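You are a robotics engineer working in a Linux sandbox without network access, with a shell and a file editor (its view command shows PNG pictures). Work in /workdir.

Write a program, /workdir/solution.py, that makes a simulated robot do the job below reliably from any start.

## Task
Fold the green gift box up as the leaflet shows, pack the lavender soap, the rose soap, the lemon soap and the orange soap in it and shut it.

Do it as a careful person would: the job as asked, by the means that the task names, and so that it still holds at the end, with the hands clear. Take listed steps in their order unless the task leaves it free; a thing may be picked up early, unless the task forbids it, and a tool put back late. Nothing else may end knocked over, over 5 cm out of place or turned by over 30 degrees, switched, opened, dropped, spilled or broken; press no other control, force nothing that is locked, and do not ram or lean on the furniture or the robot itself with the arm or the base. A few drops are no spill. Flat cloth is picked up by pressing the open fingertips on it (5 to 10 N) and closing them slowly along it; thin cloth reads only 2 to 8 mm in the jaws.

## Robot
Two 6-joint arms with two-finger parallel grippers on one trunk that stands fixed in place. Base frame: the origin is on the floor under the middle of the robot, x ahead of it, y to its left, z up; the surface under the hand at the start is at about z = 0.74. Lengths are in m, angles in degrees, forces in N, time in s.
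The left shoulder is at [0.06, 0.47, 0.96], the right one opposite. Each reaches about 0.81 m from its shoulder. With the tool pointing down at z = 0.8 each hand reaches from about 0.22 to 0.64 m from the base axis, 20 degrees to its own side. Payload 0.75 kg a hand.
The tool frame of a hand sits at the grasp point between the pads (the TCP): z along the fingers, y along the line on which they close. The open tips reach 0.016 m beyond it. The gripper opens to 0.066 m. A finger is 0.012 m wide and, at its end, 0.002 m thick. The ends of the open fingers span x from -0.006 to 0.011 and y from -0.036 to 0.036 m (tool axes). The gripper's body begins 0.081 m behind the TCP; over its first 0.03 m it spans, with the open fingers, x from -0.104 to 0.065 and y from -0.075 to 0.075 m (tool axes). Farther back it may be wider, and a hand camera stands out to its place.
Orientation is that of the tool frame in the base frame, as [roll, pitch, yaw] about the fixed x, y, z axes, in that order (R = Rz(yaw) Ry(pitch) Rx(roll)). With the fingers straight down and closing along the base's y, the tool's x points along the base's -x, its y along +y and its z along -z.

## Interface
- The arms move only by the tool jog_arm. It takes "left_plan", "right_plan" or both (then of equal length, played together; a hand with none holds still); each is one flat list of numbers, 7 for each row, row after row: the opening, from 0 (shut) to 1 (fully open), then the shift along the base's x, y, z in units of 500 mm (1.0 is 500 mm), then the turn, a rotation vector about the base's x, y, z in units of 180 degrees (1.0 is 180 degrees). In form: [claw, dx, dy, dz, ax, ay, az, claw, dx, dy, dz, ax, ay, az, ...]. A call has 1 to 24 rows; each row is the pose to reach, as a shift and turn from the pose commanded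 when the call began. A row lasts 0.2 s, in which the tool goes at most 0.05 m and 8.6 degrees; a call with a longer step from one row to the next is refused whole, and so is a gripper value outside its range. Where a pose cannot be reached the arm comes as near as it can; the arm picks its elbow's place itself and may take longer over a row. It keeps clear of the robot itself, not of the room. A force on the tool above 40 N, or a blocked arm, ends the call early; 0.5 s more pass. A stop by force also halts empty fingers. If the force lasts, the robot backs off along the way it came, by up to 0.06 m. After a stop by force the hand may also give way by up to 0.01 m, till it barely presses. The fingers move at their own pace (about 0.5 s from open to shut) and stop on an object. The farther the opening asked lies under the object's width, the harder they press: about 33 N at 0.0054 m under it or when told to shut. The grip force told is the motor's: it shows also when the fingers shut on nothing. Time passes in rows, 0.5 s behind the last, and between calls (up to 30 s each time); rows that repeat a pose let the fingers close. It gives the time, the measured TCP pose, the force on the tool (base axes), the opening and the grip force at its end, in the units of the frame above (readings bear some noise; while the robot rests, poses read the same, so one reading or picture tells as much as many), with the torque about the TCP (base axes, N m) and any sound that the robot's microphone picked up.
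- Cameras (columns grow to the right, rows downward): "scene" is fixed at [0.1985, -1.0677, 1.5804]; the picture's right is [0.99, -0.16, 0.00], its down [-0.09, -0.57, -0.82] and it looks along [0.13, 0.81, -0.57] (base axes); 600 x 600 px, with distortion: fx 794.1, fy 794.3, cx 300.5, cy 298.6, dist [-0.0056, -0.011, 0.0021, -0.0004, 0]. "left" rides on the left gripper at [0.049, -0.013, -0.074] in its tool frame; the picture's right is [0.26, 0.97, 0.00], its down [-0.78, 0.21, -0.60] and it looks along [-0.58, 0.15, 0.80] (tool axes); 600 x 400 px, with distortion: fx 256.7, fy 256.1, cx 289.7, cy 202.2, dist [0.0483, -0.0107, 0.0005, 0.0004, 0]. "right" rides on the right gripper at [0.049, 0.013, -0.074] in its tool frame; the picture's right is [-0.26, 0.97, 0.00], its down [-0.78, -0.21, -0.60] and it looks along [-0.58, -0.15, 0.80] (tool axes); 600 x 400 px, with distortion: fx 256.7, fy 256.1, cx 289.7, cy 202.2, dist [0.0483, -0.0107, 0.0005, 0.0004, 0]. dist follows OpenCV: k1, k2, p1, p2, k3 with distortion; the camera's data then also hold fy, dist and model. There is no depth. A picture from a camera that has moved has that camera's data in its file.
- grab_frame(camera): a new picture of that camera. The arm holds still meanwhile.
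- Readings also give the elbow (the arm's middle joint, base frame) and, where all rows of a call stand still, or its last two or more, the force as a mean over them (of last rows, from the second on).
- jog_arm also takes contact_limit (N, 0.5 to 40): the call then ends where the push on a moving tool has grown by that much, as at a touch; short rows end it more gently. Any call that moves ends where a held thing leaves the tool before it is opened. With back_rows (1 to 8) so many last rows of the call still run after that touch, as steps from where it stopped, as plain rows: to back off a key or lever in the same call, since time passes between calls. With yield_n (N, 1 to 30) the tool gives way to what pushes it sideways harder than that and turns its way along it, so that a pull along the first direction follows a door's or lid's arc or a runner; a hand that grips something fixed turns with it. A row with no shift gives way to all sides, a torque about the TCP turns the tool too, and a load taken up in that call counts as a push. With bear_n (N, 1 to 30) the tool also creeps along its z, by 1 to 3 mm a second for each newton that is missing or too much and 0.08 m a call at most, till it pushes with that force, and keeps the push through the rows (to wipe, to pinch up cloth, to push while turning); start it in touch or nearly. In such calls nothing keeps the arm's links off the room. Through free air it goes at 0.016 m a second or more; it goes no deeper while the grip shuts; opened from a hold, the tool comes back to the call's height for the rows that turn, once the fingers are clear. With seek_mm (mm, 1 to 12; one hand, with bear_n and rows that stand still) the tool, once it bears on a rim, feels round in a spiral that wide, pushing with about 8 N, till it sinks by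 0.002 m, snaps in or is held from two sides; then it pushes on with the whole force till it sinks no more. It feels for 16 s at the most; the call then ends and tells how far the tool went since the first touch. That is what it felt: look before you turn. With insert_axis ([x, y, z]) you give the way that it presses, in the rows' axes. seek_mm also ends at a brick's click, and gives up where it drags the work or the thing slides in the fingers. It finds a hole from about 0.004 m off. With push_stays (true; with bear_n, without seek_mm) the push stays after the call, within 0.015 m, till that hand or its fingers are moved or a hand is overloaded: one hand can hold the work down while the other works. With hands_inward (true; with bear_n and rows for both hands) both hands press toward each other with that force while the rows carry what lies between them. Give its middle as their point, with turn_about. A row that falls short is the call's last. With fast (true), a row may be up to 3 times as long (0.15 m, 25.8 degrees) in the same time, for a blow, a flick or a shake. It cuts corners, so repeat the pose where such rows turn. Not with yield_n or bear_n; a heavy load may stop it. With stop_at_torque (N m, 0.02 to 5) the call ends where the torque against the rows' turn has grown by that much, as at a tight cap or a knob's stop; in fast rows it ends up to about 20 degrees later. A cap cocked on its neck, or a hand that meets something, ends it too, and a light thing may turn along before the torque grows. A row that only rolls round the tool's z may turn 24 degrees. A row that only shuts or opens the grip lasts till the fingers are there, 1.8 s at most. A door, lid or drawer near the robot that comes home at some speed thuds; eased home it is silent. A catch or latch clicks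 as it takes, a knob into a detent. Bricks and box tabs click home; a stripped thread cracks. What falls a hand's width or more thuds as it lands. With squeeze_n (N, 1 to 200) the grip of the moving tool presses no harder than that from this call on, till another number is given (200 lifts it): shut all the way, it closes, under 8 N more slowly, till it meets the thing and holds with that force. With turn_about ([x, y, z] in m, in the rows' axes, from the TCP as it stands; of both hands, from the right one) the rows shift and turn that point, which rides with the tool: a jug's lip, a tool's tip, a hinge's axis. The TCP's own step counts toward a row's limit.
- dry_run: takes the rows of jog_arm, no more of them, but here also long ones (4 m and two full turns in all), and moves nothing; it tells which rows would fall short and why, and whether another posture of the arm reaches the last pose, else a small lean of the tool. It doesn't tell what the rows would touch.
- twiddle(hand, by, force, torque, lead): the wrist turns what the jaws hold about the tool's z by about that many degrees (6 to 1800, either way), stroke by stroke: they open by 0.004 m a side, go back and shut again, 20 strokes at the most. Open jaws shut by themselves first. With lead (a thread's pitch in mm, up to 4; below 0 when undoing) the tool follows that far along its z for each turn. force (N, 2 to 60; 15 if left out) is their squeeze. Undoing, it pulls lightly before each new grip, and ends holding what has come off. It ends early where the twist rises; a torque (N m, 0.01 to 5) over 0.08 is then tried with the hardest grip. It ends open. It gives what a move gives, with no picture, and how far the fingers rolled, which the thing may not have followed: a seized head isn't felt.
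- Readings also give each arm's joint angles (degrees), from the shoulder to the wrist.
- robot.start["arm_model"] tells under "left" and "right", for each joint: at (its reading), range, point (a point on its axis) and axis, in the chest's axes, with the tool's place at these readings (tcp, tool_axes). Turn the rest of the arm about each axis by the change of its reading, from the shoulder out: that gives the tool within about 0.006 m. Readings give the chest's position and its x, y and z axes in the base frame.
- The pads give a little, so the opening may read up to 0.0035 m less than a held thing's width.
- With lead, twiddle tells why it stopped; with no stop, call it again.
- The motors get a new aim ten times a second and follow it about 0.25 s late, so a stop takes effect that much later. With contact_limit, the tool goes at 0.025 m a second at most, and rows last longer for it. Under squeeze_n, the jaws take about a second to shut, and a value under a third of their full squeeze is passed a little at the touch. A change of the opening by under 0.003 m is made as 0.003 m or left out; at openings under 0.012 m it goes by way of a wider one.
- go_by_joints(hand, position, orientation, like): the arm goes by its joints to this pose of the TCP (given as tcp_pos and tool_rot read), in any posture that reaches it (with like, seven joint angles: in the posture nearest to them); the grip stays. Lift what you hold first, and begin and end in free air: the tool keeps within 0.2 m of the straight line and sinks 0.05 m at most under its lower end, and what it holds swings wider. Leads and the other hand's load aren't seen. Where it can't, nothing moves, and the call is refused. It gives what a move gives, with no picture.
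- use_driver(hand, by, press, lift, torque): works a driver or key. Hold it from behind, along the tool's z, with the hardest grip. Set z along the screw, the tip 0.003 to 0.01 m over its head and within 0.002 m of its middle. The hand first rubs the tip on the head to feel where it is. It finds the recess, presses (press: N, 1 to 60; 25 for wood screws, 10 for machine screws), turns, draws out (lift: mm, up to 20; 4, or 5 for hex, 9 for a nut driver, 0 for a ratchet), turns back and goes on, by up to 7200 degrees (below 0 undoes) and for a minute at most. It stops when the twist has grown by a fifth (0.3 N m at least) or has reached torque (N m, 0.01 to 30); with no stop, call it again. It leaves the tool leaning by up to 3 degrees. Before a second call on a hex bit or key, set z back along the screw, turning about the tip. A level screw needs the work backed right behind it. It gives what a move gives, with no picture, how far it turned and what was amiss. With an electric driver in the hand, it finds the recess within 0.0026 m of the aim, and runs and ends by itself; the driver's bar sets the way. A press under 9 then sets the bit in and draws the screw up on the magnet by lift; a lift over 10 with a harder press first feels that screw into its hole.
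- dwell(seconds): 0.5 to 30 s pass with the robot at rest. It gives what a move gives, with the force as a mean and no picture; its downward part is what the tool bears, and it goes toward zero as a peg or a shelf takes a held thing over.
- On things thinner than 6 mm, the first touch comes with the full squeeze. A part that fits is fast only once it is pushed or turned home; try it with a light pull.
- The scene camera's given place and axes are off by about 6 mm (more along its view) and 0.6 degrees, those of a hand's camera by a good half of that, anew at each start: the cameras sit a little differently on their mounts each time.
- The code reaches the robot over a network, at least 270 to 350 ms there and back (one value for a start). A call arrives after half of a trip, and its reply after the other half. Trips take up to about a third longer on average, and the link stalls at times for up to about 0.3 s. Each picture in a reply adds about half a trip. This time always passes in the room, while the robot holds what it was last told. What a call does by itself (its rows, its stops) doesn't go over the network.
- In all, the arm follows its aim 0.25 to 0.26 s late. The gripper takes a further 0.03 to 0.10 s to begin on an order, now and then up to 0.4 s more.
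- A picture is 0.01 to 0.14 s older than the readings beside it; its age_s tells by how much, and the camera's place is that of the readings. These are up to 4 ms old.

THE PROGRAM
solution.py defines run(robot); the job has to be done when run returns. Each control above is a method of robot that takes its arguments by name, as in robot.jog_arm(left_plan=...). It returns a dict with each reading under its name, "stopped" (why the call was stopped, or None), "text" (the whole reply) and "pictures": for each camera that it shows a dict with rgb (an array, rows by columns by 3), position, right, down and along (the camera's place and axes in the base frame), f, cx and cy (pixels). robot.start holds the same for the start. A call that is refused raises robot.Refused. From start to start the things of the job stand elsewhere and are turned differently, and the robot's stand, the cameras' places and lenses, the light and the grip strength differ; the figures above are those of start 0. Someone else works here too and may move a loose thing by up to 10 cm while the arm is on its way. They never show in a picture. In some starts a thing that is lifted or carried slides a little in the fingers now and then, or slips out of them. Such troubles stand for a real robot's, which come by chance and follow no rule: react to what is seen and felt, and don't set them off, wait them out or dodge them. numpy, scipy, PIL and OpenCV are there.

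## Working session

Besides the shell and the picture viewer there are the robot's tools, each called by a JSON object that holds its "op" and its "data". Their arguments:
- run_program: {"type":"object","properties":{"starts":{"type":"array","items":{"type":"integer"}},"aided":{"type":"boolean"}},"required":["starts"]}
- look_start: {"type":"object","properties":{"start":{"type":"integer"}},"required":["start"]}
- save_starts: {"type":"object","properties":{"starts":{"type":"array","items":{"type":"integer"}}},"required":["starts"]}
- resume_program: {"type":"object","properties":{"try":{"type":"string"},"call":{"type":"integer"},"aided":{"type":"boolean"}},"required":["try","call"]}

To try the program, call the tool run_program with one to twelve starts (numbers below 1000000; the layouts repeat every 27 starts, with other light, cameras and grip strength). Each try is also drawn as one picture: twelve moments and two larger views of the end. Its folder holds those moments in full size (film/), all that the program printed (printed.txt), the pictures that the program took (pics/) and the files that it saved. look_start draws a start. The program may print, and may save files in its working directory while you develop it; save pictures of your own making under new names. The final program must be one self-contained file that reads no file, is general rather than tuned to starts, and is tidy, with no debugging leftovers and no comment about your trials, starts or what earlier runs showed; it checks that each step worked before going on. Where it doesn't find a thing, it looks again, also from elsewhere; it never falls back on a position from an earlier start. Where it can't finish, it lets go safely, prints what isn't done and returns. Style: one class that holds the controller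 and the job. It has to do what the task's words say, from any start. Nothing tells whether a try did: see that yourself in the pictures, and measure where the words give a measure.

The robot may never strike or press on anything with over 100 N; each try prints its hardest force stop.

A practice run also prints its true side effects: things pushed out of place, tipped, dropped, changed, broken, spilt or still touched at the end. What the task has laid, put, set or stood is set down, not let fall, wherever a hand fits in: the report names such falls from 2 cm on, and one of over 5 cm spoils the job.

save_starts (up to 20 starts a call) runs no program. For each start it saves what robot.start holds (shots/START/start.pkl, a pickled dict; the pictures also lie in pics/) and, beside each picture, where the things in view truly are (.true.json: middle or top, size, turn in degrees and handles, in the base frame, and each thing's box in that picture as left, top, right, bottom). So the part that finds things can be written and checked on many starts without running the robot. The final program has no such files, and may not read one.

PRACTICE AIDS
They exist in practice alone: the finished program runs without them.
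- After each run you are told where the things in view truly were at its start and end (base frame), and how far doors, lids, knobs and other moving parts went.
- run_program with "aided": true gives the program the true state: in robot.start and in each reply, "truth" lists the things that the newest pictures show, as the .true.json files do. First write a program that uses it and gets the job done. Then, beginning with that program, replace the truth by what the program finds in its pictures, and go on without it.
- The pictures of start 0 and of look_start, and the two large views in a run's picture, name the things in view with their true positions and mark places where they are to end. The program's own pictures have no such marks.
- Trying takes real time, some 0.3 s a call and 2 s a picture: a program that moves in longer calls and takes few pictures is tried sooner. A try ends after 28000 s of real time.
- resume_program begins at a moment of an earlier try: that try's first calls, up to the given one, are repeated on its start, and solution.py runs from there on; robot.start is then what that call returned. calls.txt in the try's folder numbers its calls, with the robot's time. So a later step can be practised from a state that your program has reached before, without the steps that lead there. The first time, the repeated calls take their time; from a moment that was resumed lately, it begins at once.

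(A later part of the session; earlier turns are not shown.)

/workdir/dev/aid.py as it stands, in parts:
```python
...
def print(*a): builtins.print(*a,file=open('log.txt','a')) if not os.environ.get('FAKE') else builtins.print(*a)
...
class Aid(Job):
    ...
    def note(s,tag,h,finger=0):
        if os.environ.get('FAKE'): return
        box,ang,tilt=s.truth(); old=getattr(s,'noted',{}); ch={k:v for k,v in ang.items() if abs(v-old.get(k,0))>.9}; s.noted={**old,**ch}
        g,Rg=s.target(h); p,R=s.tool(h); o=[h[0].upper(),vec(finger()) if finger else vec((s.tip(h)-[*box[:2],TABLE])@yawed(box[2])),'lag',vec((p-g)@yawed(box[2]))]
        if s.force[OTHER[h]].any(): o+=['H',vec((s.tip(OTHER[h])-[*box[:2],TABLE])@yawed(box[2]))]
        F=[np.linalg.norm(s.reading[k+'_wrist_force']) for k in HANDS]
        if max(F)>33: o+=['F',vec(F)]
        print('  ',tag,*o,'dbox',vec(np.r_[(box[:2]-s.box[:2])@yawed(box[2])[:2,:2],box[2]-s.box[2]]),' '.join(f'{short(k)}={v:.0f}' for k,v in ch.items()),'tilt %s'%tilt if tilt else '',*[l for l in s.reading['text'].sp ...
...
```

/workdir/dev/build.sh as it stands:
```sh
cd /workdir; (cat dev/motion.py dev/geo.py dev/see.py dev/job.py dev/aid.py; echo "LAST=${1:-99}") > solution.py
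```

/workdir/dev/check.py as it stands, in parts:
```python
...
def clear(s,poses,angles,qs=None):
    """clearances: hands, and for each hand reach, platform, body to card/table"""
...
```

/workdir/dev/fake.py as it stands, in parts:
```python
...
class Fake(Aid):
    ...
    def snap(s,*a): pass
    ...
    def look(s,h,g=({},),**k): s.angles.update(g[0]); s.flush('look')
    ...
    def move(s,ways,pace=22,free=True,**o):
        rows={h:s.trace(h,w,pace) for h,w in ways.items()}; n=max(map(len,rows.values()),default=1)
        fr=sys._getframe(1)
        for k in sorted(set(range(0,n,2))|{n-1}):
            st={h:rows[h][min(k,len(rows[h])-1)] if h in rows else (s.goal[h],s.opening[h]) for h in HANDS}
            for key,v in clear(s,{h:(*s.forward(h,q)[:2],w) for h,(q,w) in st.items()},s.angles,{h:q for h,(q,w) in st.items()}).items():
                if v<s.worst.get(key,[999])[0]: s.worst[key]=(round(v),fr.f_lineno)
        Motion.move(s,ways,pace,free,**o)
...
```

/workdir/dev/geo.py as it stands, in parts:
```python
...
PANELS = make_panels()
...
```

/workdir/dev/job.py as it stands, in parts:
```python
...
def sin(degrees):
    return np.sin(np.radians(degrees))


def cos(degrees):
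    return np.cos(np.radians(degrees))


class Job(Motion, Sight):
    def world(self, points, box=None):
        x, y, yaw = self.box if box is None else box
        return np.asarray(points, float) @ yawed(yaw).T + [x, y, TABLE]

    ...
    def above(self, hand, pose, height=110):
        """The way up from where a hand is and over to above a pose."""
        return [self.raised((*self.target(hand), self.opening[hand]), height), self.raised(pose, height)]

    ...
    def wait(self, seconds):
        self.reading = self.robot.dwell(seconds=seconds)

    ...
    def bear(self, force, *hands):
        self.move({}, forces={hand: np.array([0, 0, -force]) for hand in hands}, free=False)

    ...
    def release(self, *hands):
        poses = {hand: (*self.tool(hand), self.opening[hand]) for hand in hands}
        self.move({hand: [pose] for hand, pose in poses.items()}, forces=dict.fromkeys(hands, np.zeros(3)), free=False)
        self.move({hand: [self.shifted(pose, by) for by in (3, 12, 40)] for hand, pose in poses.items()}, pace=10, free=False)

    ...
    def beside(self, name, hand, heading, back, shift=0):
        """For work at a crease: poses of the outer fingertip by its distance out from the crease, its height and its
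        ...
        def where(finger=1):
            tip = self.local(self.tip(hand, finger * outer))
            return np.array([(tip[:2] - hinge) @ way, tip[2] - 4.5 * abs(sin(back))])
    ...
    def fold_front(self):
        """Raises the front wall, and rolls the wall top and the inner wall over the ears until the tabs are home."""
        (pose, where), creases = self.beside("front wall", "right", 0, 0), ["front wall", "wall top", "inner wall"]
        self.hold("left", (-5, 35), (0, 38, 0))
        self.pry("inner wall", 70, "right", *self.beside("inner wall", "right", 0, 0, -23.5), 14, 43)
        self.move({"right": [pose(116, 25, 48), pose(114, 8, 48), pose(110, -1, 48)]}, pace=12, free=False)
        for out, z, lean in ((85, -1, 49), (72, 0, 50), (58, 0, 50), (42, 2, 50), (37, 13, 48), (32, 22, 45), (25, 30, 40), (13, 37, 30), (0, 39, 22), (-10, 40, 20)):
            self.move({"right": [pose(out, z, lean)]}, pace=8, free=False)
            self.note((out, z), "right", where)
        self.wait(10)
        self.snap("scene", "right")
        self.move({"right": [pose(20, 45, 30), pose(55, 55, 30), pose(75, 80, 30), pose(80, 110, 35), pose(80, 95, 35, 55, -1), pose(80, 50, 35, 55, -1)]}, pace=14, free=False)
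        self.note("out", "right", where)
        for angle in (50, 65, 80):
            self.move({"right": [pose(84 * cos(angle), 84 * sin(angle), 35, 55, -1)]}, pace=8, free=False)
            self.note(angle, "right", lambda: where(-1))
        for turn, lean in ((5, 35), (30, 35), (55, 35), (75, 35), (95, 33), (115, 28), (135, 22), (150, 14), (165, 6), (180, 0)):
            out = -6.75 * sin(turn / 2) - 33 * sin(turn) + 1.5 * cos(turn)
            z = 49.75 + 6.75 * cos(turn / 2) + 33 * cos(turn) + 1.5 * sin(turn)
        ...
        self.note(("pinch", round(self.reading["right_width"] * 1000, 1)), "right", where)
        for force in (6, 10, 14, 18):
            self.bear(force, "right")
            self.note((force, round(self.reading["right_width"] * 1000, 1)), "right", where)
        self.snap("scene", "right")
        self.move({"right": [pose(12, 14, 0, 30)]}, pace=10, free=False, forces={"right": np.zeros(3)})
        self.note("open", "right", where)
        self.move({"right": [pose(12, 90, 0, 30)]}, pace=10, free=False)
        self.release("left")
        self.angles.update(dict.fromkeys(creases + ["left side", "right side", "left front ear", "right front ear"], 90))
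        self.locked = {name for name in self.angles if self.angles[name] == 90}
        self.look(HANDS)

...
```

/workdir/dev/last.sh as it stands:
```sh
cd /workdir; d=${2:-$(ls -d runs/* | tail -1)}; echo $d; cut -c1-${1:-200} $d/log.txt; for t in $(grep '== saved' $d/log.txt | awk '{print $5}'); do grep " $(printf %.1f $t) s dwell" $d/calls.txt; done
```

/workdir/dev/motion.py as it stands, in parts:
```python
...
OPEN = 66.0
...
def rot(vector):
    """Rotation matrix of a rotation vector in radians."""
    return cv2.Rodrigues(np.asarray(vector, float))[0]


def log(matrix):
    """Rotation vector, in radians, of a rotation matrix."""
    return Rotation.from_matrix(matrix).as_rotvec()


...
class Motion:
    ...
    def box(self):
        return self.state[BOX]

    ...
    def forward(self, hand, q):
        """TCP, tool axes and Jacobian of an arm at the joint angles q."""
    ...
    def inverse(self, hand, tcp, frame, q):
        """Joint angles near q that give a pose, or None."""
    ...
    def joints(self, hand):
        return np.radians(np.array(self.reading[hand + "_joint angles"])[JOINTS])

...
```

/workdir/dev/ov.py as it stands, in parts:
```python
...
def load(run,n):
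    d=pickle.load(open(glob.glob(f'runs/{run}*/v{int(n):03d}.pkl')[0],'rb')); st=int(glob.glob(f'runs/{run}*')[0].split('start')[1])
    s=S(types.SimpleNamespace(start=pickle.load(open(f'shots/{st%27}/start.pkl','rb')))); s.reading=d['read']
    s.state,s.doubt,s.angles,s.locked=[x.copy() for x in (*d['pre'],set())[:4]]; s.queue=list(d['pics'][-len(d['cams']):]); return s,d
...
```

{"op": "resume_program", "data": {"try": "runs/034_start7", "call": 132, "aided": true}}

```text
start 7: the program ran to its end; ended at 449 s after 60 calls; force stops 1, the hardest at 40 N; side effects: none; picture: runs/037_start7/film.png
truly, at the start (base frame, m): green gift box middle [0.328, 0.01, 0.741], turned -23.0 degrees; lavender soap middle [0.302, -0.336, 0.749], turned -40.0 degrees; green gift box inside top [0.329, 0.012, 0.743], turned -23.0 degrees; rose soap middle [0.541, -0.19, 0.749], turned -144.0 degrees; lemon soap middle [0.372, -0.245, 0.749], turned -47.0 degrees; orange soap middle [0.435, -0.343, 0.749], turned -50.0 degrees; green gift box left side middle [0.227, 0.054, 0.741], turned to 0.0 degrees (shut 90.0, open 0.0); green gift box front wall middle [0.288, -0.082, 0.741], turned to -0.0 degrees (shut 90.0, open 0.0); green gift box wall top middle [0.278, -0.108, 0.741], turned to -0.0 degrees (shut 90.0, open 0.0); green gift box back wall middle [0.368, 0.103, 0.741], turned to -0.0 degrees (shut 90.0, open 0.0); green gift box inner wall middle [0.267, -0.132, 0.741], turned to 0.0 degrees (shut 90.0, open 0.0); green gift box right side middle [0.43, -0.034, 0.741], turned to 0.0 degrees (shut 90.0, open 0.0); green gift box left back ear middle [0.267, 0.146, 0.741], turned to 0.0 degrees (shut 90.0, open 0.0); green gift box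 right front ear middle [0.389, -0.128, 0.741], turned to -0.0 degrees (shut 90.0, open 0.0); green gift box right back ear middle [0.47, 0.058, 0.741], turned to 0.0 degrees (shut 90.0, open 0.0); green gift box lid middle [0.406, 0.19, 0.741], turned to 0.0 degrees (shut 90.0, open 0.0)
truly, at the end (base frame, m): green gift box middle [0.403, 0.004, 0.742], turned 9.0 degrees; lavender soap middle [0.302, -0.336, 0.749], turned -40.0 degrees; green gift box inside top [0.403, 0.006, 0.743], turned 9.0 degrees; rose soap middle [0.541, -0.19, 0.749], turned -144.0 degrees; lemon soap middle [0.372, -0.245, 0.749], turned -47.0 degrees; orange soap middle [0.435, -0.343, 0.749], turned -50.0 degrees; green gift box lid middle [0.373, 0.198, 0.741], turned to 0.0 degrees (shut 90.0, open 0.0); green gift box left lid wing middle [0.274, 0.185, 0.742], turned to 0.1 degrees (shut 90.0, open 0.0); green gift box lid flap middle [0.359, 0.288, 0.742], turned to 0.0 degrees (shut 90.0, open 0.0); green gift box left back ear middle [0.33, 0.068, 0.769], turned to 87.9 degrees (shut 90.0, open 0.0); green gift box left front ear middle [0.355, -0.081, 0.769], turned to 84.5 degrees (shut 90.0, open 0.0); green gift box wall top middle [0.42, -0.1, 0.784], turned to 34.5 degrees (shut 90.0, open 0.0); green gift box back wall middle [0.388, 0.104, 0.742], turned to -0.0 degrees (shut 90.0, open 0.0); green gift box inner wall middle [0.416, -0.079, 0.796], turned to 69.1 degrees (shut 90.0, open 0.0); green gift box right back ear middle [0.455, 0.084, 0.769], turned to 93.2 degrees (shut 90.0, open 0.0); green gift box right lid wing middle [0.472, 0.216, 0.742], turned to 0.1 degrees (shut 90.0, open 0.0)
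truly, parts that move: green gift box left side turns from 90 (shut) to 0 (open) degrees: 0 at the start, 0 to 88 on the way, 82.4 at the end; green gift box front wall turns from 90 (shut) to 0 (open) degrees: -0 at the start, -0 to 93.4 on the way, 53.4 at the end; green gift box wall top turns from 90 (shut) to 0 (open) degrees: -0 at the start, -0 to 62.4 on the way, 34.5 at the end; green gift box back wall turns from 90 (shut) to 0 (open) degrees: -0 at the start, -0.2 to 0.3 on the way, -0 at the end; green gift box inner wall turns from 90 (shut) to 0 (open) degrees: 0 at the start, 0 to 117.7 on the way, 69.1 at the end; green gift box right side turns from 90 (shut) to 0 (open) degrees: 0 at the start, 0 to 88 on the way, 82 at the end; green gift box left back ear turns from 90 (shut) to 0 (open) degrees: 0 at the start, 0 to 88.3 on the way, 87.9 at the end; green gift box right front ear turns from 90 (shut) to 0 (open) degrees: -0 at the start, -0 to 108.5 on the way, 85.7 at the end
```

```bash
cd /workdir && sh dev/last.sh 200 | tail -50
```

```text
runs/037_start7
== front
LOOK 15 396,11,8 err -3,4,0 n 373 wrong 0.00 ls=83/82 lfe=84/84 lbe=87/88 rs=81/80 rfe=86/86 rbe=93/94 
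   preload R 65,1 lag 4,5,1 H -5,35,5 dbox 3,-3,0  
   9 R 64,13 lag 6,3,5 H -5,32,5 dbox 4,-1,1 fw=4 wt=4 iw=3 
   17 R 60,23 lag 6,4,7 H -6,32,4 dbox 4,-1,1 wt=11 iw=10 
   26 R 58,29 lag 5,4,4 H -5,32,4 dbox 4,-1,1 fw=6 wt=12 iw=12 
   34 R 54,34 lag 2,4,0 H -5,31,5 dbox 3,-1,1 fw=8 wt=15 iw=14 
   43 R 48,37 lag -2,4,-6 H -5,31,5 dbox 3,-1,1 fw=13 wt=16 
   52 R 44,40 lag -6,5,-11 H -5,32,5 dbox 3,-1,1 fw=19 wt=15 iw=11 
   60 R 40,46 lag -7,5,-14 H -5,31,5 dbox 3,-2,0 fw=24 
   (85, -1) R 90,2 lag 7,-5,3 H -5,31,4 dbox 3,-3,0 fw=6 wt=2 iw=0 
   (72, 0) R 75,2 lag 5,-3,2 H -5,32,4 dbox 3,-3,0 fw=8 
   (58, 0) R 60,2 lag 4,-2,2 H -5,31,4 dbox 3,-2,0 fw=12 wt=4 
   (42, 2) R 43,1 lag 1,-1,-1 H -5,31,4 dbox 3,-2,0 fw=16 wt=6 iw=2 
   (37, 13) R 38,10 lag 2,-1,-3 H -5,31,4 dbox 3,-2,0 fw=21 wt=8 iw=4 
   (32, 22) R 35,17 lag 1,-3,-5 H -5,31,4 dbox 3,-2,0 fw=28 
   (25, 30) R 29,26 lag 1,-4,-4 H -5,31,4 dbox 3,-2,0 fw=40 wt=5 iw=1 
   (13, 37) R 17,35 lag 2,-4,-2 H -5,31,5 dbox 3,-2,0 fw=59 
   (0, 39) R 5,38 lag 3,-5,-1 H -5,32,4 dbox 3,-1,1 ls=82 fw=78 wt=4 rfe=87 lfe=87 
   (-10, 40) R -4,39 lag 3,-6,-1 H -5,32,4 dbox 3,-1,1 fw=91 rfe=91 lfe=92 
   out R 124,19 lag 1,1,0 H -4,31,5 dbox 3,0,0 fw=52 rfe=86 lfe=84 
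   50 R 53,65 lag 1,1,1 H -4,31,5 dbox 3,0,0  
   65 R 35,78 lag 2,0,2 H -5,32,4 dbox 4,0,0 fw=63 
   80 R 15,84 lag 1,0,2 H -5,32,4 dbox 3,0,0 fw=76 lfe=86 
   (5, 55, 55) R -1,89 lag 0,-1,0 H -5,32,4 dbox 4,0,0 fw=86 wt=5 rfe=89 lfe=89 
   (30, 55, 55) R -16,84 lag 3,-3,0 H -5,32,4 dbox 4,0,0 ls=81 fw=91 wt=11 iw=7 rfe=96 lfe=96 
   (55, 55, 55) R -30,76 lag 3,-1,4 H -5,32,4 dbox 3,0,0 fw=93 wt=28 iw=13 rfe=108 lfe=111 
   (75, 55, 55) R -40,63 lag 2,1,4 H -5,32,4 dbox 4,0,0 wt=56 rfe=107 lfe=107 
   (95, 55, 55) R -41,55 lag 4,-1,10 H -5,32,4 dbox 4,0,0 wt=41 iw=47 rfe=106 lfe=106 
STOP stopped in row 2 (right hand): the force on the tool passed its limit at 40 N (the readings are from after the stop); the commanded pose is now the me []
   (115, 52, 52) R -42,54 lag 0,0,0 H -5,31,5 dbox 4,1,1 ls=82 fw=92 wt=44 iw=45 rs=82 
   (135, 44, 44) R -42,51 lag 4,7,26 H -5,31,5 dbox 4,1,1 ls=83 iw=52 rs=83 
   (150, 33, 35) R -40,49 lag 4,10,28 H -5,31,5 dbox 4,1,1 fw=92 wt=35 iw=68 rfe=103 lfe=103 
   (165, 22, 21) R -23,24 lag 2,3,7 H -5,33,5 dbox 3,-2,0 ls=87 fw=89 wt=59 iw=98 rs=87 rfe=90 lfe=90 
   (180, 10, 9) R -12,21 lag 1,0,5 H -5,33,5 dbox 3,-2,0 ls=88 fw=90 wt=62 iw=117 rs=88 
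   ('pinch', 8.4) R -3,21 lag 1,3,7 H -5,33,6 dbox 3,-2,0  
   (6, 8.4) R -3,21 lag 1,3,7 H -5,33,6 dbox 3,-2,0  
   (10, 8.4) R -3,22 lag 2,3,8 H -5,33,6 dbox 3,-2,0  
   (14, 8.4) R -3,21 lag 1,3,7 H -5,33,6 dbox 3,-2,0  
   (18, 8.4) R -3,21 lag 1,3,7 H -5,33,6 dbox 3,-2,0  
   open R 6,28 lag 6,4,15 H -6,41,6 dbox 6,-10,1 ls=87 fw=88 wt=46 iw=98 rs=87 
LOOK 16 404,-16,9 err 1,-20,1 n 483 wrong 0.02 lbe=87/88 rbe=70/93 
== saved 5 t 448.9
192 448.9 s dwell
```

```bash
cd /workdir && for r in 029 030 031; do echo $r; grep -E "==|up |arc|held|LOOK" runs/${r}_start7/log.txt | cut -c1-150; done
```

```text
029
== begin
LOOK 1 328,12,-23 err 0,2,0 n 530 wrong 0.10 est  | true  
LOOK 2 351,31,-1 err 0,3,0 n 496 wrong 0.10 est  | true  
LOOK 3 355,33,5 err 0,3,0 n 566 wrong 0.10 est  | true  
== saved 1 t 37.4
== far
LOOK 4 356,29,5 err 1,-2,1 n 233 wrong 0.07 est  | true  
LOOK 5 355,30,6 err -1,-1,1 n 234 wrong 0.08 est rs=5 | true rs=4 
   arc L 83,4,31 lag 11,5,2 F -15,10,5 R -15,1,5 lag -1,-1,0 F -1,-2,-31 dbox -1,1,0 rs=96 
   arc L 74,2,29 lag 8,3,5 F 6,-9,-5 R -15,2,5 lag -1,0,0 F -2,-2,-31 dbox -1,1,0 rs=114 
   arc L 68,1,25 lag 7,2,6 F 8,-10,-7 R -15,2,5 lag -1,0,0 F -2,-1,-30 dbox -1,1,0 rs=132 
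   arc L 67,-2,22 lag 9,-1,11 F -6,-1,-9 R -16,1,5 lag -1,-1,0 F -1,-1,-30 dbox -1,1,0 rs=135 rfe=-1 rbe=-1 
   arc L 67,-2,22 lag 10,0,18 F 1,-9,-17 R -16,1,5 lag -1,-1,0 F -2,-1,-30 dbox -1,1,0 rs=138 rfe=-6 rbe=-6 
   arc L 69,-4,17 lag 11,-2,22 F 6,-11,-18 R -16,1,5 lag -1,-1,0 F -1,-1,-30 dbox -1,1,0 rs=140 rfe=-12 rbe=-12 
LOOK 6 354,30,6 err 0,-1,0 n 92 wrong 0.15 est rs=80 | true rs=84 rfe=-1 rbe=-1 
== saved 2 t 122.3
== near
LOOK 7 398,19,8 err 1,3,1 n 249 wrong 0.05 est  | true rs=83 rfe=-1 rbe=-1 
LOOK 8 398,24,8 err 2,4,1 n 251 wrong 0.06 est ls=19 | true ls=21 rs=83 rfe=-1 rbe=-1 
   arc R -89,8,25 lag -12,5,-4 F 8,2,6 L 16,0,4 lag 6,2,0 F 1,-2,-18 dbox 5,-4,-1 ls=85 
   arc R -77,11,27 lag -6,8,3 F 2,-1,-6 L 16,0,4 lag 6,2,0 F 2,-3,-19 dbox 6,-4,-1 ls=115 
   arc R -70,10,22 lag -4,7,4 F 2,-2,-6 L 16,0,4 lag 6,2,0 F 2,-3,-18 dbox 6,-4,-1 ls=134 
   arc R -68,11,20 lag -5,8,9 F 13,15,-18 L 16,0,4 lag 7,3,0 F 0,-3,-18 dbox 6,-4,-1 ls=140 lbe=-8 lfe=-8 
   arc R -67,11,19 lag -3,10,16 F 16,15,-22 L 16,0,4 lag 8,4,-1 F 1,-4,-19 dbox 7,-3,-2 ls=144 lbe=-20 lfe=-20 
   arc R -66,10,17 lag 0,10,22 F 15,18,-27 L 16,0,4 lag 9,4,-1 F 0,-4,-19 dbox 8,-2,-2 ls=148 lbe=-32 lfe=-32 
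LOOK 9 410,26,7 err 2,3,1 n 176 wrong 0.07 est ls=80 | true ls=96 rs=83 lbe=-43 rfe=-1 rbe=-1 lfe=-43 
== saved 3 t 214.8
030
== far
LOOK 4 358,30,5 err 3,-1,0 n 155 wrong 0.08 est  | true  
LOOK 5 352,30,6 err 4,-1,0 n 299 wrong 0.04 est rs=8 | true  
   arc L 80,-1,29 lag 0,0,-1 F -12,11,4 R -1,1,5 lag 0,-1,0 F -4,-5,-28 dbox -4,2,0  
   arc L 74,-1,26 lag 1,0,0 F -12,11,5 R -1,1,5 lag 0,-1,0 F -4,-5,-30 dbox -4,2,0  
   arc L 69,-1,20 lag 1,1,-1 F -12,11,5 R -1,1,6 lag 0,0,1 F -5,-5,-29 dbox -4,2,0  
   arc L 66,-1,16 lag 1,0,1 F -8,9,3 R -1,2,6 lag 0,0,1 F -5,-4,-29 dbox -4,2,0  
   arc L 61,-2,7 lag -1,-1,-1 F -2,2,-3 R -1,2,6 lag 0,0,1 F -4,-5,-29 dbox -4,2,0  
   held L 62,-3,6 lag -1,-1,-2 F -1,-2,-6 R -1,1,5 lag 0,0,1 F -2,-2,-29 dbox -4,2,0  
LOOK 6 349,30,6 err 1,-1,0 n 213 wrong 0.15 est rs=10 | true  
== saved 2 t 112.9
== near
LOOK 7 418,17,10 err 2,1,0 n 176 wrong 0.03 est  | true  
LOOK 8 418,17,10 err 4,6,-2 n 0 wrong 0.08 est ls=20 | true ls=25 
   arc R -97,-3,30 lag 0,2,1 F 6,6,-2 L 4,3,4 lag 16,7,-1 F -1,-4,-18 dbox 21,4,0  
   arc R -91,-5,25 lag 0,-1,0 F 6,7,-3 L 4,3,4 lag 16,7,-1 F -3,-4,-18 dbox 21,4,0  
   arc R -86,-4,21 lag 0,0,0 F 6,6,-3 L 4,3,4 lag 16,7,-1 F -2,-3,-19 dbox 21,4,0  
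   arc R -82,-4,15 lag 0,0,0 F 6,5,-4 L 5,2,4 lag 17,7,0 F -2,-3,-18 dbox 21,4,0  
   arc R -80,-4,7 lag 0,1,-1 F 5,6,-2 L 5,2,4 lag 17,7,0 F -2,-3,-20 dbox 21,4,0  
   held R -76,-3,7 lag 3,1,-2 F 2,1,-1 L 5,2,4 lag 16,7,0 F -4,-2,-19 dbox 21,4,0  
LOOK 9 433,23,10 err -5,-2,0 n 246 wrong 0.03 est ls=31 | true ls=10 
== saved 3 t 195.0
== ears
LOOK 10 406,17,11 err 0,3,1 n 216 wrong 0.13 est  | true ls=10 
031
== far
LOOK 4 355,30,5 err 1,-1,1 n 239 wrong 0.07 est  | true  
   up L 7,25 lag 13,4,2 H -11,1,5 dbox -4,3,1 rs=64 
   arc L -19,18 lag 10,0,9 H -11,1,5 dbox -4,3,1 rs=135 rfe=-1 rbe=-1 
   held L -20,18 lag 10,-1,9 H -10,2,6 dbox -5,3,2 rs=137 rfe=-5 rbe=-5 
LOOK 5 350,30,7 err 4,-2,0 n 101 wrong 0.14 est rs=86 | true rs=82 rfe=-1 rbe=-1 
== saved 2 t 108.3
== near
LOOK 6 398,18,10 err 2,2,1 n 236 wrong 0.06 est  | true rs=81 rfe=-1 rbe=-1 
   up R 5,20 lag -10,6,-2 H 15,-1,5 dbox 16,3,-1 ls=50 
   arc R -26,14 lag -4,8,7 H 14,-1,5 dbox 16,3,-1 ls=134 
   held R -27,14 lag -3,9,7 H 14,0,5 dbox 17,4,-1 ls=138 lbe=-6 lfe=-6 
LOOK 7 419,25,9 err 0,1,0 n 229 wrong 0.06 est ls=85 | true ls=82 rs=81 rfe=-1 rbe=-1 
== saved 3 t 182.8
== ears
LOOK 8 387,17,9 err -2,6,0 n 123 wrong 0.22 est  | true ls=82 rs=81 rfe=-1 rbe=-1 
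LOOK 9 387,15,10 err -3,3,1 n 220 wrong 0.04 est  | true ls=82 rs=82 rbe=-1 
LOOK 10 396,17,14 err -2,2,0 n 198 wrong 0.06 est  | true ls=82 rs=81 lbe=-1 rbe=-1 lfe=1 
LOOK 11 371,-8,12 err -1,5,1 n 168 wrong 0.10 est  | true ls=82 rs=81 lbe=-1 rbe=-1 lfe=1 
LOOK 12 370,-5,12 err -1,7,1 n 377 wrong 0.01 est  | true ls=82 rs=82 lbe=-1 rbe=1 lfe=1 
LOOK 13 386,-9,5 err 0,7,1 n 359 wrong 0.02 est  | true ls=82 rs=82 lbe=4 rbe=1 
== saved 4 t 372.0
== front
LOOK 14 388,-6,5 err -2,4,0 n 338 wrong 0.06 est  | true ls=82 rs=81 lbe=4 rbe=1 
LOOK 15 393,7,4 err 2,17,0 n 104 wrong 0.23 est  | true ls=82 fw=1 wt=64 rs=81 lbe=4 rbe=1 
== saved 5 t 467.3
```

```bash
cd /workdir && cut -c1-150 runs/034_start7/log.txt | head -50
```

```text
== ears
LOOK 8 392,14,8 err -1,4,1 n 619 wrong 0.12 ls=82/82 rs=82/81 
LOOK 9 395,10,7 err 0,4,0 n 423 wrong 0.05 ls=83/82 rs=80/81 
   in R 49,-37,9 lag 0,0,-2 H -1,107,4 dbox 0,-4,0 ls=82 rs=78 lbe=-0 rfe=142 lfe=-0 
   back R 32,-97,82 lag 1,2,1 H -1,107,4 dbox 0,-4,0 rfe=86 
LOOK 10 395,9,7 err 0,3,0 n 494 wrong 0.08 ls=83/82 rs=78/78 rfe=85/86 
   in R -47,-39,9 lag 1,-1,-1 H -1,107,4 dbox 0,-3,0 ls=79 lfe=140 
   back R -28,-100,82 lag 1,0,0 H -1,107,4 dbox 0,-3,0 lfe=84 
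LOOK 11 395,9,7 err -1,3,0 n 489 wrong 0.08 ls=79/79 lfe=85/84 rs=77/78 rfe=85/86 
LOOK 12 397,9,7 err -1,2,0 n 390 wrong 0.20 ls=81/77 lfe=85/84 rs=77/77 rfe=84/86 
   in L 54,41,9 lag 0,-1,-1 H -2,-100,3 dbox 1,-2,0 ls=77 rbe=154 
   back L 33,102,81 lag 1,0,-1 H -1,-100,3 dbox 1,-2,0 rbe=94 
   nudged L 75,57,89 lag 3,0,1 H -1,-100,3 dbox 1,-2,0 rs=80 
LOOK 13 396,11,8 err -1,4,1 n 481 wrong 0.03 ls=78/77 lfe=85/84 rs=81/80 rfe=84/86 rbe=92/94 
   in L -55,43,10 lag 1,0,0 H -1,-99,3 dbox 1,-4,-1 lbe=147 
   back L -35,105,80 lag -1,0,-1 H -2,-99,3 dbox 1,-4,-1 lbe=88 
   nudged L -74,57,88 lag 0,-1,0 H -2,-99,3 dbox 1,-4,-1 ls=82 
LOOK 14 397,12,8 err -1,4,0 n 497 wrong 0.08 ls=83/82 lfe=84/84 lbe=87/88 rs=82/80 rfe=86/86 rbe=93/94 
== saved 4 t 344.3
== front
LOOK 15 397,12,8 err -3,5,0 n 379 wrong 0.00 ls=83/82 lfe=84/84 lbe=87/88 rs=81/80 rfe=86/86 rbe=93/94 
   preload R 42,0 lag 3,4,1 H -5,35,5 dbox 3,-3,0  
   7 R 36,11 lag 4,6,5 H -6,28,5 dbox 3,2,1 fw=3 wt=3 iw=3 
   14 R 35,17 lag 4,6,4 H -6,28,5 dbox 3,2,1 wt=6 iw=6 
   20 R 34,21 lag 4,5,1 H -6,28,5 dbox 3,3,1 wt=9 iw=9 
   27 R 33,23 lag 2,2,-4 H -5,27,5 dbox 3,3,0  
   34 R 32,25 lag 0,-1,-9 H -6,26,5 dbox 2,3,0 fw=4 wt=10 iw=10 
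   40 R 32,27 lag -4,-2,-14 H -5,26,5 dbox 1,3,-1 fw=6 
   47 R 29,33 lag -4,-1,-14 H -5,27,4 dbox 1,3,-1 fw=7 wt=14 iw=13 
   (85, -1) R 91,2 lag 8,-6,3 H -5,26,4 dbox 1,3,-1 fw=0 wt=-0 iw=-0 
STOP stopped in row 4 (left hand): the force on the tool passed its limit at 46 N (the readings []
   (60, 0) R 87,2 lag 0,0,0 H -5,24,5 dbox 4,8,1  
   (42, 2) R 41,8 lag 1,0,6 H -4,1,5 dbox 4,31,1  
   (37, 13) R 36,23 lag 3,1,11 H -4,1,5 dbox 4,31,1  
   (32, 22) R 30,33 lag 4,1,11 H -4,1,5 dbox 4,31,1  
   (25, 30) R 23,41 lag 3,2,11 H -4,1,5 dbox 4,31,1  
   (13, 37) R 13,46 lag 2,0,9 H -4,1,5 dbox 4,31,1  
   (0, 39) R 0,49 lag 2,0,10 H -4,1,5 dbox 4,31,1  
   (-10, 40) R -11,50 lag 2,0,10 H -4,1,5 dbox 4,31,1  
   out R 80,70 lag 2,0,10 H -4,1,5 dbox 4,31,1  
   50 R 52,76 lag 2,2,11 H -4,1,5 dbox 4,31,1  
   65 R 34,86 lag 2,1,10 H -4,1,5 dbox 4,31,1  
   80 R 14,93 lag 1,0,10 H -4,1,5 dbox 4,31,1  
   (5, 4, 4) R -3,101 lag 3,1,11 H -4,1,5 dbox 4,31,1  
   (30, 49, 49) R -21,96 lag 1,2,11 H -4,1,5 dbox 4,31,1  
   (55, 49, 49) R -33,83 lag 2,1,11 H -4,1,5 dbox 4,31,1  
   (75, 49, 49) R -39,70 lag 2,0,11 H -4,1,5 dbox 4,31,1  
   (95, 47, 46) R -42,57 lag 3,1,12 H -4,1,5 dbox 4,31,1  
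   (115, 43, 43) R -41,44 lag 3,0,10 H -4,1,5 dbox 4,31,1  
   (135, 35, 35) R -36,34 lag 2,1,9 H -4,1,5 dbox 4,31,1  
```

```bash
cd /workdir && cat > dev/q1.py <<'E'
import os,sys,types; os.environ['FAKE']='1'
for f in ('motion','geo','see','check','job','aid'): exec(open(f'dev/{f}.py').read())
s=Aid(types.SimpleNamespace(start=pickle.load(open('shots/7/start.pkl','rb')))); s.box[:]=[395,10,8]
A={n:90 for n in PANELS if n!='base' and 'lid' not in n and n!='back wall' and 'tab' not in n}
def ik(h,p):
    q=s.joints(h).copy(); p0,R0,_=s.forward(h,q); t=log(p[1]@R0.T)
    for k in np.linspace(0,1,12):
        q=s.inverse(h,p0+k*(p[0]-p0),rot(k*t)@R0,q)
        if q is None: return None
    return q
if __name__=='__main__':
  for rb in (0,15,25):
    pose,_=s.beside('front wall','right',0,rb); R=pose(-4,18,0,10); qr=ik('right',R)
    for u in (45,60):
      for h in (-90,-110,-130):
        for b in (50,60):
            fr=s.pose((0,0,0),h,0,b)[1]; L=(s.world((u,-70,55))-fr@[12,0,-6],fr,0); ql=ik('left',L)
            if ql is None: print(rb,u,h,b,'no'); continue
            c=clear(s,{'left':L,'right':R},A,{'left':ql,'right':qr}); print(rb,u,h,b,{k:round(v) for k,v in c.items() if k in('hh','lreach','lbody','rbody','rreach')})
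E
python3 dev/q1.py
```

```text
0 45 -90 50 {'hh': 1, 'lreach': 66, 'lbody': 41, 'rreach': 59, 'rbody': 56}
0 45 -90 60 {'hh': 1, 'lreach': 81, 'lbody': 31, 'rreach': 59, 'rbody': 56}
0 45 -110 50 {'hh': 1, 'lreach': 30, 'lbody': 14, 'rreach': 59, 'rbody': 56}
0 45 -110 60 {'hh': 1, 'lreach': 39, 'lbody': 6, 'rreach': 59, 'rbody': 56}
0 45 -130 50 no
0 45 -130 60 no
0 60 -90 50 {'hh': 1, 'lreach': 57, 'lbody': 27, 'rreach': 59, 'rbody': 56}
0 60 -90 60 {'hh': 2, 'lreach': 72, 'lbody': 26, 'rreach': 59, 'rbody': 56}
0 60 -110 50 {'hh': 1, 'lreach': 21, 'lbody': 9, 'rreach': 59, 'rbody': 56}
0 60 -110 60 {'hh': 0, 'lreach': 29, 'lbody': 2, 'rreach': 59, 'rbody': 56}
0 60 -130 50 no
0 60 -130 60 no
15 45 -90 50 {'hh': 1, 'lreach': 66, 'lbody': 41, 'rreach': 100, 'rbody': 41}
15 45 -90 60 {'hh': 1, 'lreach': 81, 'lbody': 31, 'rreach': 100, 'rbody': 41}
15 45 -110 50 {'hh': 1, 'lreach': 30, 'lbody': 14, 'rreach': 100, 'rbody': 41}
15 45 -110 60 {'hh': 1, 'lreach': 39, 'lbody': 6, 'rreach': 100, 'rbody': 41}
15 45 -130 50 no
15 45 -130 60 no
15 60 -90 50 {'hh': 1, 'lreach': 57, 'lbody': 27, 'rreach': 100, 'rbody': 41}
15 60 -90 60 {'hh': 1, 'lreach': 72, 'lbody': 26, 'rreach': 100, 'rbody': 41}
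15 60 -110 50 {'hh': 1, 'lreach': 21, 'lbody': 9, 'rreach': 100, 'rbody': 41}
15 60 -110 60 {'hh': 2, 'lreach': 29, 'lbody': 2, 'rreach': 100, 'rbody': 41}
15 60 -130 50 no
15 60 -130 60 no
25 45 -90 50 {'hh': 1, 'lreach': 66, 'lbody': 41, 'rreach': 124, 'rbody': 27}
25 45 -90 60 {'hh': 1, 'lreach': 81, 'lbody': 31, 'rreach': 124, 'rbody': 27}
25 45 -110 50 {'hh': 1, 'lreach': 30, 'lbody': 14, 'rreach': 124, 'rbody': 27}
25 45 -110 60 {'hh': 2, 'lreach': 39, 'lbody': 6, 'rreach': 124, 'rbody': 27}
25 45 -130 50 no
25 45 -130 60 no
25 60 -90 50 {'hh': 1, 'lreach': 57, 'lbody': 27, 'rreach': 124, 'rbody': 27}
25 60 -90 60 {'hh': 1, 'lreach': 72, 'lbody': 26, 'rreach': 124, 'rbody': 27}
25 60 -110 50 {'hh': 1, 'lreach': 21, 'lbody': 9, 'rreach': 124, 'rbody': 27}
25 60 -110 60 {'hh': 4, 'lreach': 29, 'lbody': 2, 'rreach': 124, 'rbody': 27}
25 60 -130 50 no
25 60 -130 60 no
```

```bash
cd /workdir && python3 - <<'E'
p='dev/job.py'; s=open(p).read()
old=s[s.index("        self.wait(10)\n        self.snap(\"scene\", \"right\")"):s.index('        self.release("left")\n        self.angles.update(dict.fromkeys(creases')]
new='''        self.move({"right": [pose(20, 45, 30), pose(55, 55, 30), pose(75, 80, 30), pose(80, 110, 35), pose(80, 95, 35, 55, -1)]}, pace=14, free=False)
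        rise = [pose(80, 50, 35, 55, -1)] + [pose(84 * cos(angle), 84 * sin(angle), 35, 55, -1) for angle in (50, 65, 80)]

        def roll(turn):
            lean, ahead = np.interp(turn, (90, 135, 180), (35, 22, 0)), 4 * min(turn / 90, 1)
            out = -6.75 * sin(turn / 2) - 35 * sin(turn) + 1.5 * cos(turn)
            z = 49.75 + 6.75 * cos(turn / 2) + 35 * cos(turn) + 1.5 * sin(turn)
            gap = 55 if turn < 100 else (np.interp(turn, (140, 180), (10, 2)) - out) / cos(lean)
            return pose(out - ahead, z - ahead * sin(turn) * 2, lean, gap, -1)
        self.move({"right": rise + [roll(turn) for turn in (5, 30, 55, 75)]}, pace=8, free=False)
        self.note("creased", "right", lambda: where(-1))
        self.wait(5)
        self.move({"right": [roll(turn) for turn in (55, 30)] + [pose(20, 90, 35, 55, -1), pose(70, 90, 35, 55, -1)]}, pace=12, free=False)
        self.note("off", "right", lambda: where(-1))
        self.release("left")
        self.angles.update({"front wall": 52, "wall top": 28, "inner wall": 5})
        frame = self.pose((0, 0, 0), -90, 0, 58)[1]
        def astride(z, opening):
            return self.world((0, 73.2, z)) - frame @ [19, 0, -34], frame, opening
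        self.move({"left": self.above("left", astride(80, OPEN), 110) + [astride(80, OPEN)]}, pace=25, free="left")
        self.look(["left"], moved=4)
        self.move({"left": [astride(52, OPEN)]}, pace=6, free=False)
        self.note("on ears", "left")
        self.bear(12, "left")
        self.note("bear", "left")
        self.move({"left": [astride(48, 48)]}, pace=6, free=False)
        self.note("closed", "left")
        self.snap("scene", "left")
        self.move({"right": [pose(70, 55, 35, 55, -1)] + rise[1:]}, pace=8, free=False)
        for turn in (5, 30, 55, 75, 95, 115, 135, 150, 165, 180):
            try:
                self.move({"right": [roll(turn)]}, pace=8, free=False, forces={"right": np.array([0, 0, -np.interp(turn, (60, 110, 150, 180), (0, 4, 4, 0))])})
            except Stopped:
                pass
            self.note((turn, round(self.reading["right_width"] * 1000)), "right", lambda: where(-1))
        self.move({"right": [pose(-4, 14, 0, 0)]}, pace=8, free=False)
        self.note(("pinch", round(self.reading["right_width"] * 1000, 1)), "right", where)
        self.snap("scene", "right")
        self.move({"right": [pose(12, 14, 0, 30)]}, pace=10, free=False, forces={"right": np.zeros(3)})
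        self.note("open", "right", where)
        self.move({"right": [pose(12, 90, 0, 30)]}, pace=10, free=False)
'''
s=s.replace(old,new)
open(p,'w').write(s)
E
sh dev/build.sh && python3 dev/fake.py front
```

```text
== front
   look {}
   look {}
   look {'rbody': (2, 223)}
   end {}
```

{"op": "resume_program", "data": {"try": "runs/034_start7", "call": 132, "aided": true}}

```text
start 7: the program ran to its end; ended at 462 s after 64 calls; force stops 0; side effects: none; picture: runs/038_start7/film.png
truly, at the start (base frame, m): green gift box middle [0.328, 0.01, 0.741], turned -23.0 degrees; lavender soap middle [0.302, -0.336, 0.749], turned -40.0 degrees; green gift box inside top [0.329, 0.012, 0.743], turned -23.0 degrees; rose soap middle [0.541, -0.19, 0.749], turned -144.0 degrees; lemon soap middle [0.372, -0.245, 0.749], turned -47.0 degrees; orange soap middle [0.435, -0.343, 0.749], turned -50.0 degrees; green gift box left side middle [0.227, 0.054, 0.741], turned to 0.0 degrees (shut 90.0, open 0.0); green gift box front wall middle [0.288, -0.082, 0.741], turned to -0.0 degrees (shut 90.0, open 0.0); green gift box wall top middle [0.278, -0.108, 0.741], turned to -0.0 degrees (shut 90.0, open 0.0); green gift box back wall middle [0.368, 0.103, 0.741], turned to -0.0 degrees (shut 90.0, open 0.0); green gift box inner wall middle [0.267, -0.132, 0.741], turned to 0.0 degrees (shut 90.0, open 0.0); green gift box right side middle [0.43, -0.034, 0.741], turned to 0.0 degrees (shut 90.0, open 0.0); green gift box left back ear middle [0.267, 0.146, 0.741], turned to 0.0 degrees (shut 90.0, open 0.0); green gift box right front ear middle [0.389, -0.128, 0.741], turned to -0.0 degrees (shut 90.0, open 0.0); green gift box right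 back ear middle [0.47, 0.058, 0.741], turned to 0.0 degrees (shut 90.0, open 0.0); green gift box lid middle [0.406, 0.19, 0.741], turned to 0.0 degrees (shut 90.0, open 0.0)
truly, at the end (base frame, m): green gift box middle [0.404, 0.01, 0.742], turned 8.0 degrees; lavender soap middle [0.302, -0.336, 0.749], turned -40.0 degrees; green gift box inside top [0.404, 0.012, 0.743], turned 8.0 degrees; rose soap middle [0.541, -0.19, 0.749], turned -144.0 degrees; lemon soap middle [0.372, -0.245, 0.749], turned -47.0 degrees; orange soap middle [0.435, -0.343, 0.749], turned -50.0 degrees; green gift box left lid wing middle [0.277, 0.193, 0.742], turned to 0.1 degrees (shut 90.0, open 0.0); green gift box lid middle [0.377, 0.205, 0.742], turned to -0.0 degrees (shut 90.0, open 0.0); green gift box lid flap middle [0.364, 0.295, 0.742], turned to 0.0 degrees (shut 90.0, open 0.0); green gift box left back ear middle [0.331, 0.076, 0.769], turned to 84.4 degrees (shut 90.0, open 0.0); green gift box back wall middle [0.39, 0.11, 0.742], turned to 0.0 degrees (shut 90.0, open 0.0); green gift box left front ear middle [0.355, -0.074, 0.769], turned to 84.4 degrees (shut 90.0, open 0.0); green gift box wall top middle [0.419, -0.093, 0.783], turned to 55.1 degrees (shut 90.0, open 0.0); green gift box right back ear middle [0.456, 0.092, 0.769], turned to 88.2 degrees (shut 90.0, open 0.0); green gift box inner wall middle [0.416, -0.072, 0.8], turned to 37.7 degrees (shut 90.0, open 0.0); green gift box front wall middle [0.417, -0.08, 0.761], turned to 53.2 degrees (shut 90.0, open 0.0)
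truly, parts that move: green gift box left side turns from 90 (shut) to 0 (open) degrees: 0 at the start, 0 to 91.9 on the way, 82.4 at the end; green gift box front wall turns from 90 (shut) to 0 (open) degrees: -0 at the start, -0 to 93 on the way, 53.2 at the end; green gift box wall top turns from 90 (shut) to 0 (open) degrees: -0 at the start, -0 to 98.1 on the way, 55.1 at the end; green gift box back wall turns from 90 (shut) to 0 (open) degrees: -0 at the start, -0 to 2.4 on the way, 0 at the end; green gift box inner wall turns from 90 (shut) to 0 (open) degrees: 0 at the start, 0 to 72.5 on the way, 37.7 at the end; green gift box right side turns from 90 (shut) to 0 (open) degrees: 0 at the start, 0 to 92 on the way, 82 at the end; green gift box left back ear turns from 90 (shut) to 0 (open) degrees: 0 at the start, 0 to 88.3 on the way, 84.4 at the end; green gift box right front ear turns from 90 (shut) to 0 (open) degrees: -0 at the start, -0 to 107.4 on the way, 85.6 at the end
```

```bash
cd /workdir && sh dev/last.sh 200 | tail -27
```

```text
   (37, 13) R 38,11 lag 2,-1,-2 H -5,34,4 dbox 3,-3,0 fw=21 wt=10 iw=4 
   (32, 22) R 35,18 lag 2,-3,-4 H -5,34,4 dbox 3,-3,0 fw=29 wt=8 iw=2 
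   (25, 30) R 29,26 lag 2,-4,-4 H -5,34,4 dbox 3,-3,0 fw=42 wt=7 
   (13, 37) R 18,35 lag 3,-5,-2 H -5,34,4 dbox 3,-3,0 fw=60 
   (0, 39) R 5,38 lag 3,-5,-1 H -5,33,4 dbox 3,-2,0 ls=82 fw=79 rfe=87 lfe=87 
   (-10, 40) R -3,39 lag 3,-7,-1 H -5,34,4 dbox 3,-2,0 fw=91 rfe=94 lfe=95 
   creased R -42,65 lag 2,1,6 H -5,34,4 dbox 3,-2,0 ls=80 fw=93 wt=54 iw=13 rfe=107 lfe=108 
   off R 69,90 lag 0,1,0 H -5,33,4 dbox 3,-2,0 fw=53 wt=30 iw=2 rfe=86 lfe=84 
LOOK 16 399,15,9 err -1,4,0 n 444 wrong 0.05 fw=53/53 wt=28/30 iw=5/2 ls=81/80 lfe=84/84 lbe=87/88 rs=81/80 rfe=86/86 rbe=93/93 
   on ears L -1,26,40 lag 1,0,1 H -6,-166,77 dbox 1,-4,0  
   bear L 0,27,37 lag 4,1,-2 H -8,-167,77 dbox 3,-3,-1 ls=83 rs=82 rbe=92 
   closed L -1,29,30 lag 3,3,-4 H -8,-167,77 dbox 3,-3,-1 ls=91 rs=92 lbe=85 rfe=89 rbe=89 lfe=88 
   (5, 55) R -1,91 lag 1,-1,0 H -1,29,30 dbox 3,-3,-1 fw=74 wt=33 
   (30, 55) R -19,88 lag 2,0,2 H -1,29,30 dbox 3,-3,-1 fw=82 wt=38 iw=3 
   (55, 55) R -35,76 lag 2,2,3 H -1,28,30 dbox 4,-3,-1 fw=90 wt=47 iw=6 rfe=90 lfe=90 
   (75, 55) R -42,63 lag 2,1,4 H -1,29,30 dbox 4,-3,-1 wt=64 iw=9 
   (95, 55) R -44,47 lag 3,0,2 H 0,28,31 dbox 4,-3,-1 wt=73 iw=27 
   (115, 55) R -42,32 lag 2,-1,-1 H 0,28,31 dbox 4,-3,-1 wt=88 iw=34 
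   (135, 46) R -37,23 lag 1,1,0 H -1,28,30 dbox 4,-3,-1 wt=98 iw=37 
   (150, 35) R -32,18 lag -1,2,0 H -1,28,30 dbox 4,-3,-1 iw=48 
   (165, 23) R -23,14 lag 0,2,-1 H -1,28,30 dbox 4,-4,-1 fw=89 wt=97 iw=62 rbe=90 
   (180, 22) R -23,18 lag 0,5,3 H -1,28,30 dbox 4,-4,-1 wt=96 bw=2 iw=64 lbe=87 rbe=91 tilt 2
   ('pinch', 20.4) R -1,18 lag -1,7,5 H -1,29,30 dbox 3,-4,-1 wt=90 iw=71 tilt 2
   open R 5,19 lag -1,7,5 H 0,28,31 dbox 4,-4,-1 wt=88 iw=68 tilt 2
LOOK 17 406,-7,9 err 1,-17,0 n 513 wrong 0.07 lbe=87/84 rbe=68/88 
== saved 5 t 462.2
196 462.2 s dwell
```

```bash
cd /workdir && python3 - <<'E'
p='dev/job.py'; s=open(p).read()
old=s[s.index("        for turn in (5, 30, 55, 75, 95, 115, 135, 150, 165, 180):"):s.index('        self.snap("scene", "right")\n        self.move({"right": [pose(12, 14, 0, 30)]}')]
new='''        self.move({"right": [roll(turn) for turn in (5, 30, 55, 75, 95, 115, 130)]}, pace=8, free=False)
        self.note("rolled", "right", lambda: where(-1))
        self.move({"right": [pose(-36, 14, 20, 46, -1), pose(-28, 7, 15, 34, -1)]}, pace=6, free=False)
        self.note("low", "right", lambda: where(-1))
        for out, z, lean, gap in ((-14, 10, 14, 26), (-11, 10, 12, 0), (-8, 11, 6, 0), (-5, 12, 0, 0), (-3, 13, -5, 0)):
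            try:
                self.move({"right": [pose(out, z, lean, gap, 0)]}, pace=6, free=False)
            except Stopped:
                pass
            self.note((lean, round(self.reading["right_width"] * 1000, 1)), "right", lambda: where(-1))
'''
s=s.replace(old,new)
open(p,'w').write(s)
E
sh dev/build.sh && python3 dev/fake.py front
```

```text
== front
   look {}
   look {}
   look {'rbody': (1, 223)}
   end {}
```

{"op": "resume_program", "data": {"try": "runs/034_start7", "call": 132, "aided": true}}

```text
start 7: the program ran to its end; ended at 459 s after 59 calls; force stops 0; side effects: none; picture: runs/039_start7/film.png
truly, at the start (base frame, m): green gift box middle [0.328, 0.01, 0.741], turned -23.0 degrees; lavender soap middle [0.302, -0.336, 0.749], turned -40.0 degrees; green gift box inside top [0.329, 0.012, 0.743], turned -23.0 degrees; rose soap middle [0.541, -0.19, 0.749], turned -144.0 degrees; lemon soap middle [0.372, -0.245, 0.749], turned -47.0 degrees; orange soap middle [0.435, -0.343, 0.749], turned -50.0 degrees; green gift box left side middle [0.227, 0.054, 0.741], turned to 0.0 degrees (shut 90.0, open 0.0); green gift box front wall middle [0.288, -0.082, 0.741], turned to -0.0 degrees (shut 90.0, open 0.0); green gift box wall top middle [0.278, -0.108, 0.741], turned to -0.0 degrees (shut 90.0, open 0.0); green gift box back wall middle [0.368, 0.103, 0.741], turned to -0.0 degrees (shut 90.0, open 0.0); green gift box inner wall middle [0.267, -0.132, 0.741], turned to 0.0 degrees (shut 90.0, open 0.0); green gift box right side middle [0.43, -0.034, 0.741], turned to 0.0 degrees (shut 90.0, open 0.0); green gift box left back ear middle [0.267, 0.146, 0.741], turned to 0.0 degrees (shut 90.0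, open 0.0); green gift box right front ear middle [0.389, -0.128, 0.741], turned to -0.0 degrees (shut 90.0, open 0.0); green gift box right back ear middle [0.47, 0.058, 0.741], turned to 0.0 degrees (shut 90.0, open 0.0); green gift box lid middle [0.406, 0.19, 0.741], turned to 0.0 degrees (shut 90.0, open 0.0)
truly, at the end (base frame, m): green gift box middle [0.402, 0.012, 0.742], turned 8.0 degrees; lavender soap middle [0.302, -0.336, 0.749], turned -40.0 degrees; green gift box inside top [0.402, 0.013, 0.743], turned 8.0 degrees; rose soap middle [0.541, -0.19, 0.749], turned -144.0 degrees; lemon soap middle [0.372, -0.245, 0.749], turned -47.0 degrees; orange soap middle [0.435, -0.343, 0.749], turned -50.0 degrees; green gift box left lid wing middle [0.274, 0.195, 0.742], turned to 0.1 degrees (shut 90.0, open 0.0); green gift box lid middle [0.374, 0.206, 0.741], turned to -0.0 degrees (shut 90.0, open 0.0); green gift box lid flap middle [0.361, 0.296, 0.742], turned to 0.0 degrees (shut 90.0, open 0.0); green gift box left back ear middle [0.329, 0.076, 0.769], turned to 87.6 degrees (shut 90.0, open 0.0); green gift box back wall middle [0.388, 0.111, 0.742], turned to 0.0 degrees (shut 90.0, open 0.0); green gift box left front ear middle [0.353, -0.072, 0.769], turned to 84.4 degrees (shut 90.0, open 0.0); green gift box wall top middle [0.417, -0.092, 0.783], turned to 51.0 degrees (shut 90.0, open 0.0); green gift box right back ear middle [0.454, 0.092, 0.769], turned to 91.9 degrees (shut 90.0, open 0.0); green gift box inner wall middle [0.414, -0.069, 0.793], turned to 59.4 degrees (shut 90.0, open 0.0); green gift box front wall middle [0.415, -0.079, 0.761], turned to 53.1 degrees (shut 90.0, open 0.0)
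truly, parts that move: green gift box left side turns from 90 (shut) to 0 (open) degrees: 0 at the start, 0 to 91.9 on the way, 82.4 at the end; green gift box front wall turns from 90 (shut) to 0 (open) degrees: -0 at the start, -0 to 92.8 on the way, 53.1 at the end; green gift box wall top turns from 90 (shut) to 0 (open) degrees: -0 at the start, -0 to 93.7 on the way, 51 at the end; green gift box back wall turns from 90 (shut) to 0 (open) degrees: -0 at the start, -0 to 2.2 on the way, 0 at the end; green gift box inner wall turns from 90 (shut) to 0 (open) degrees: 0 at the start, -1.4 to 110.3 on the way, 59.4 at the end; green gift box right side turns from 90 (shut) to 0 (open) degrees: 0 at the start, 0 to 92 on the way, 82 at the end; green gift box left back ear turns from 90 (shut) to 0 (open) degrees: 0 at the start, 0 to 88.5 on the way, 87.6 at the end; green gift box right front ear turns from 90 (shut) to 0 (open) degrees: -0 at the start, -0 to 107.1 on the way, 85.6 at the end
```

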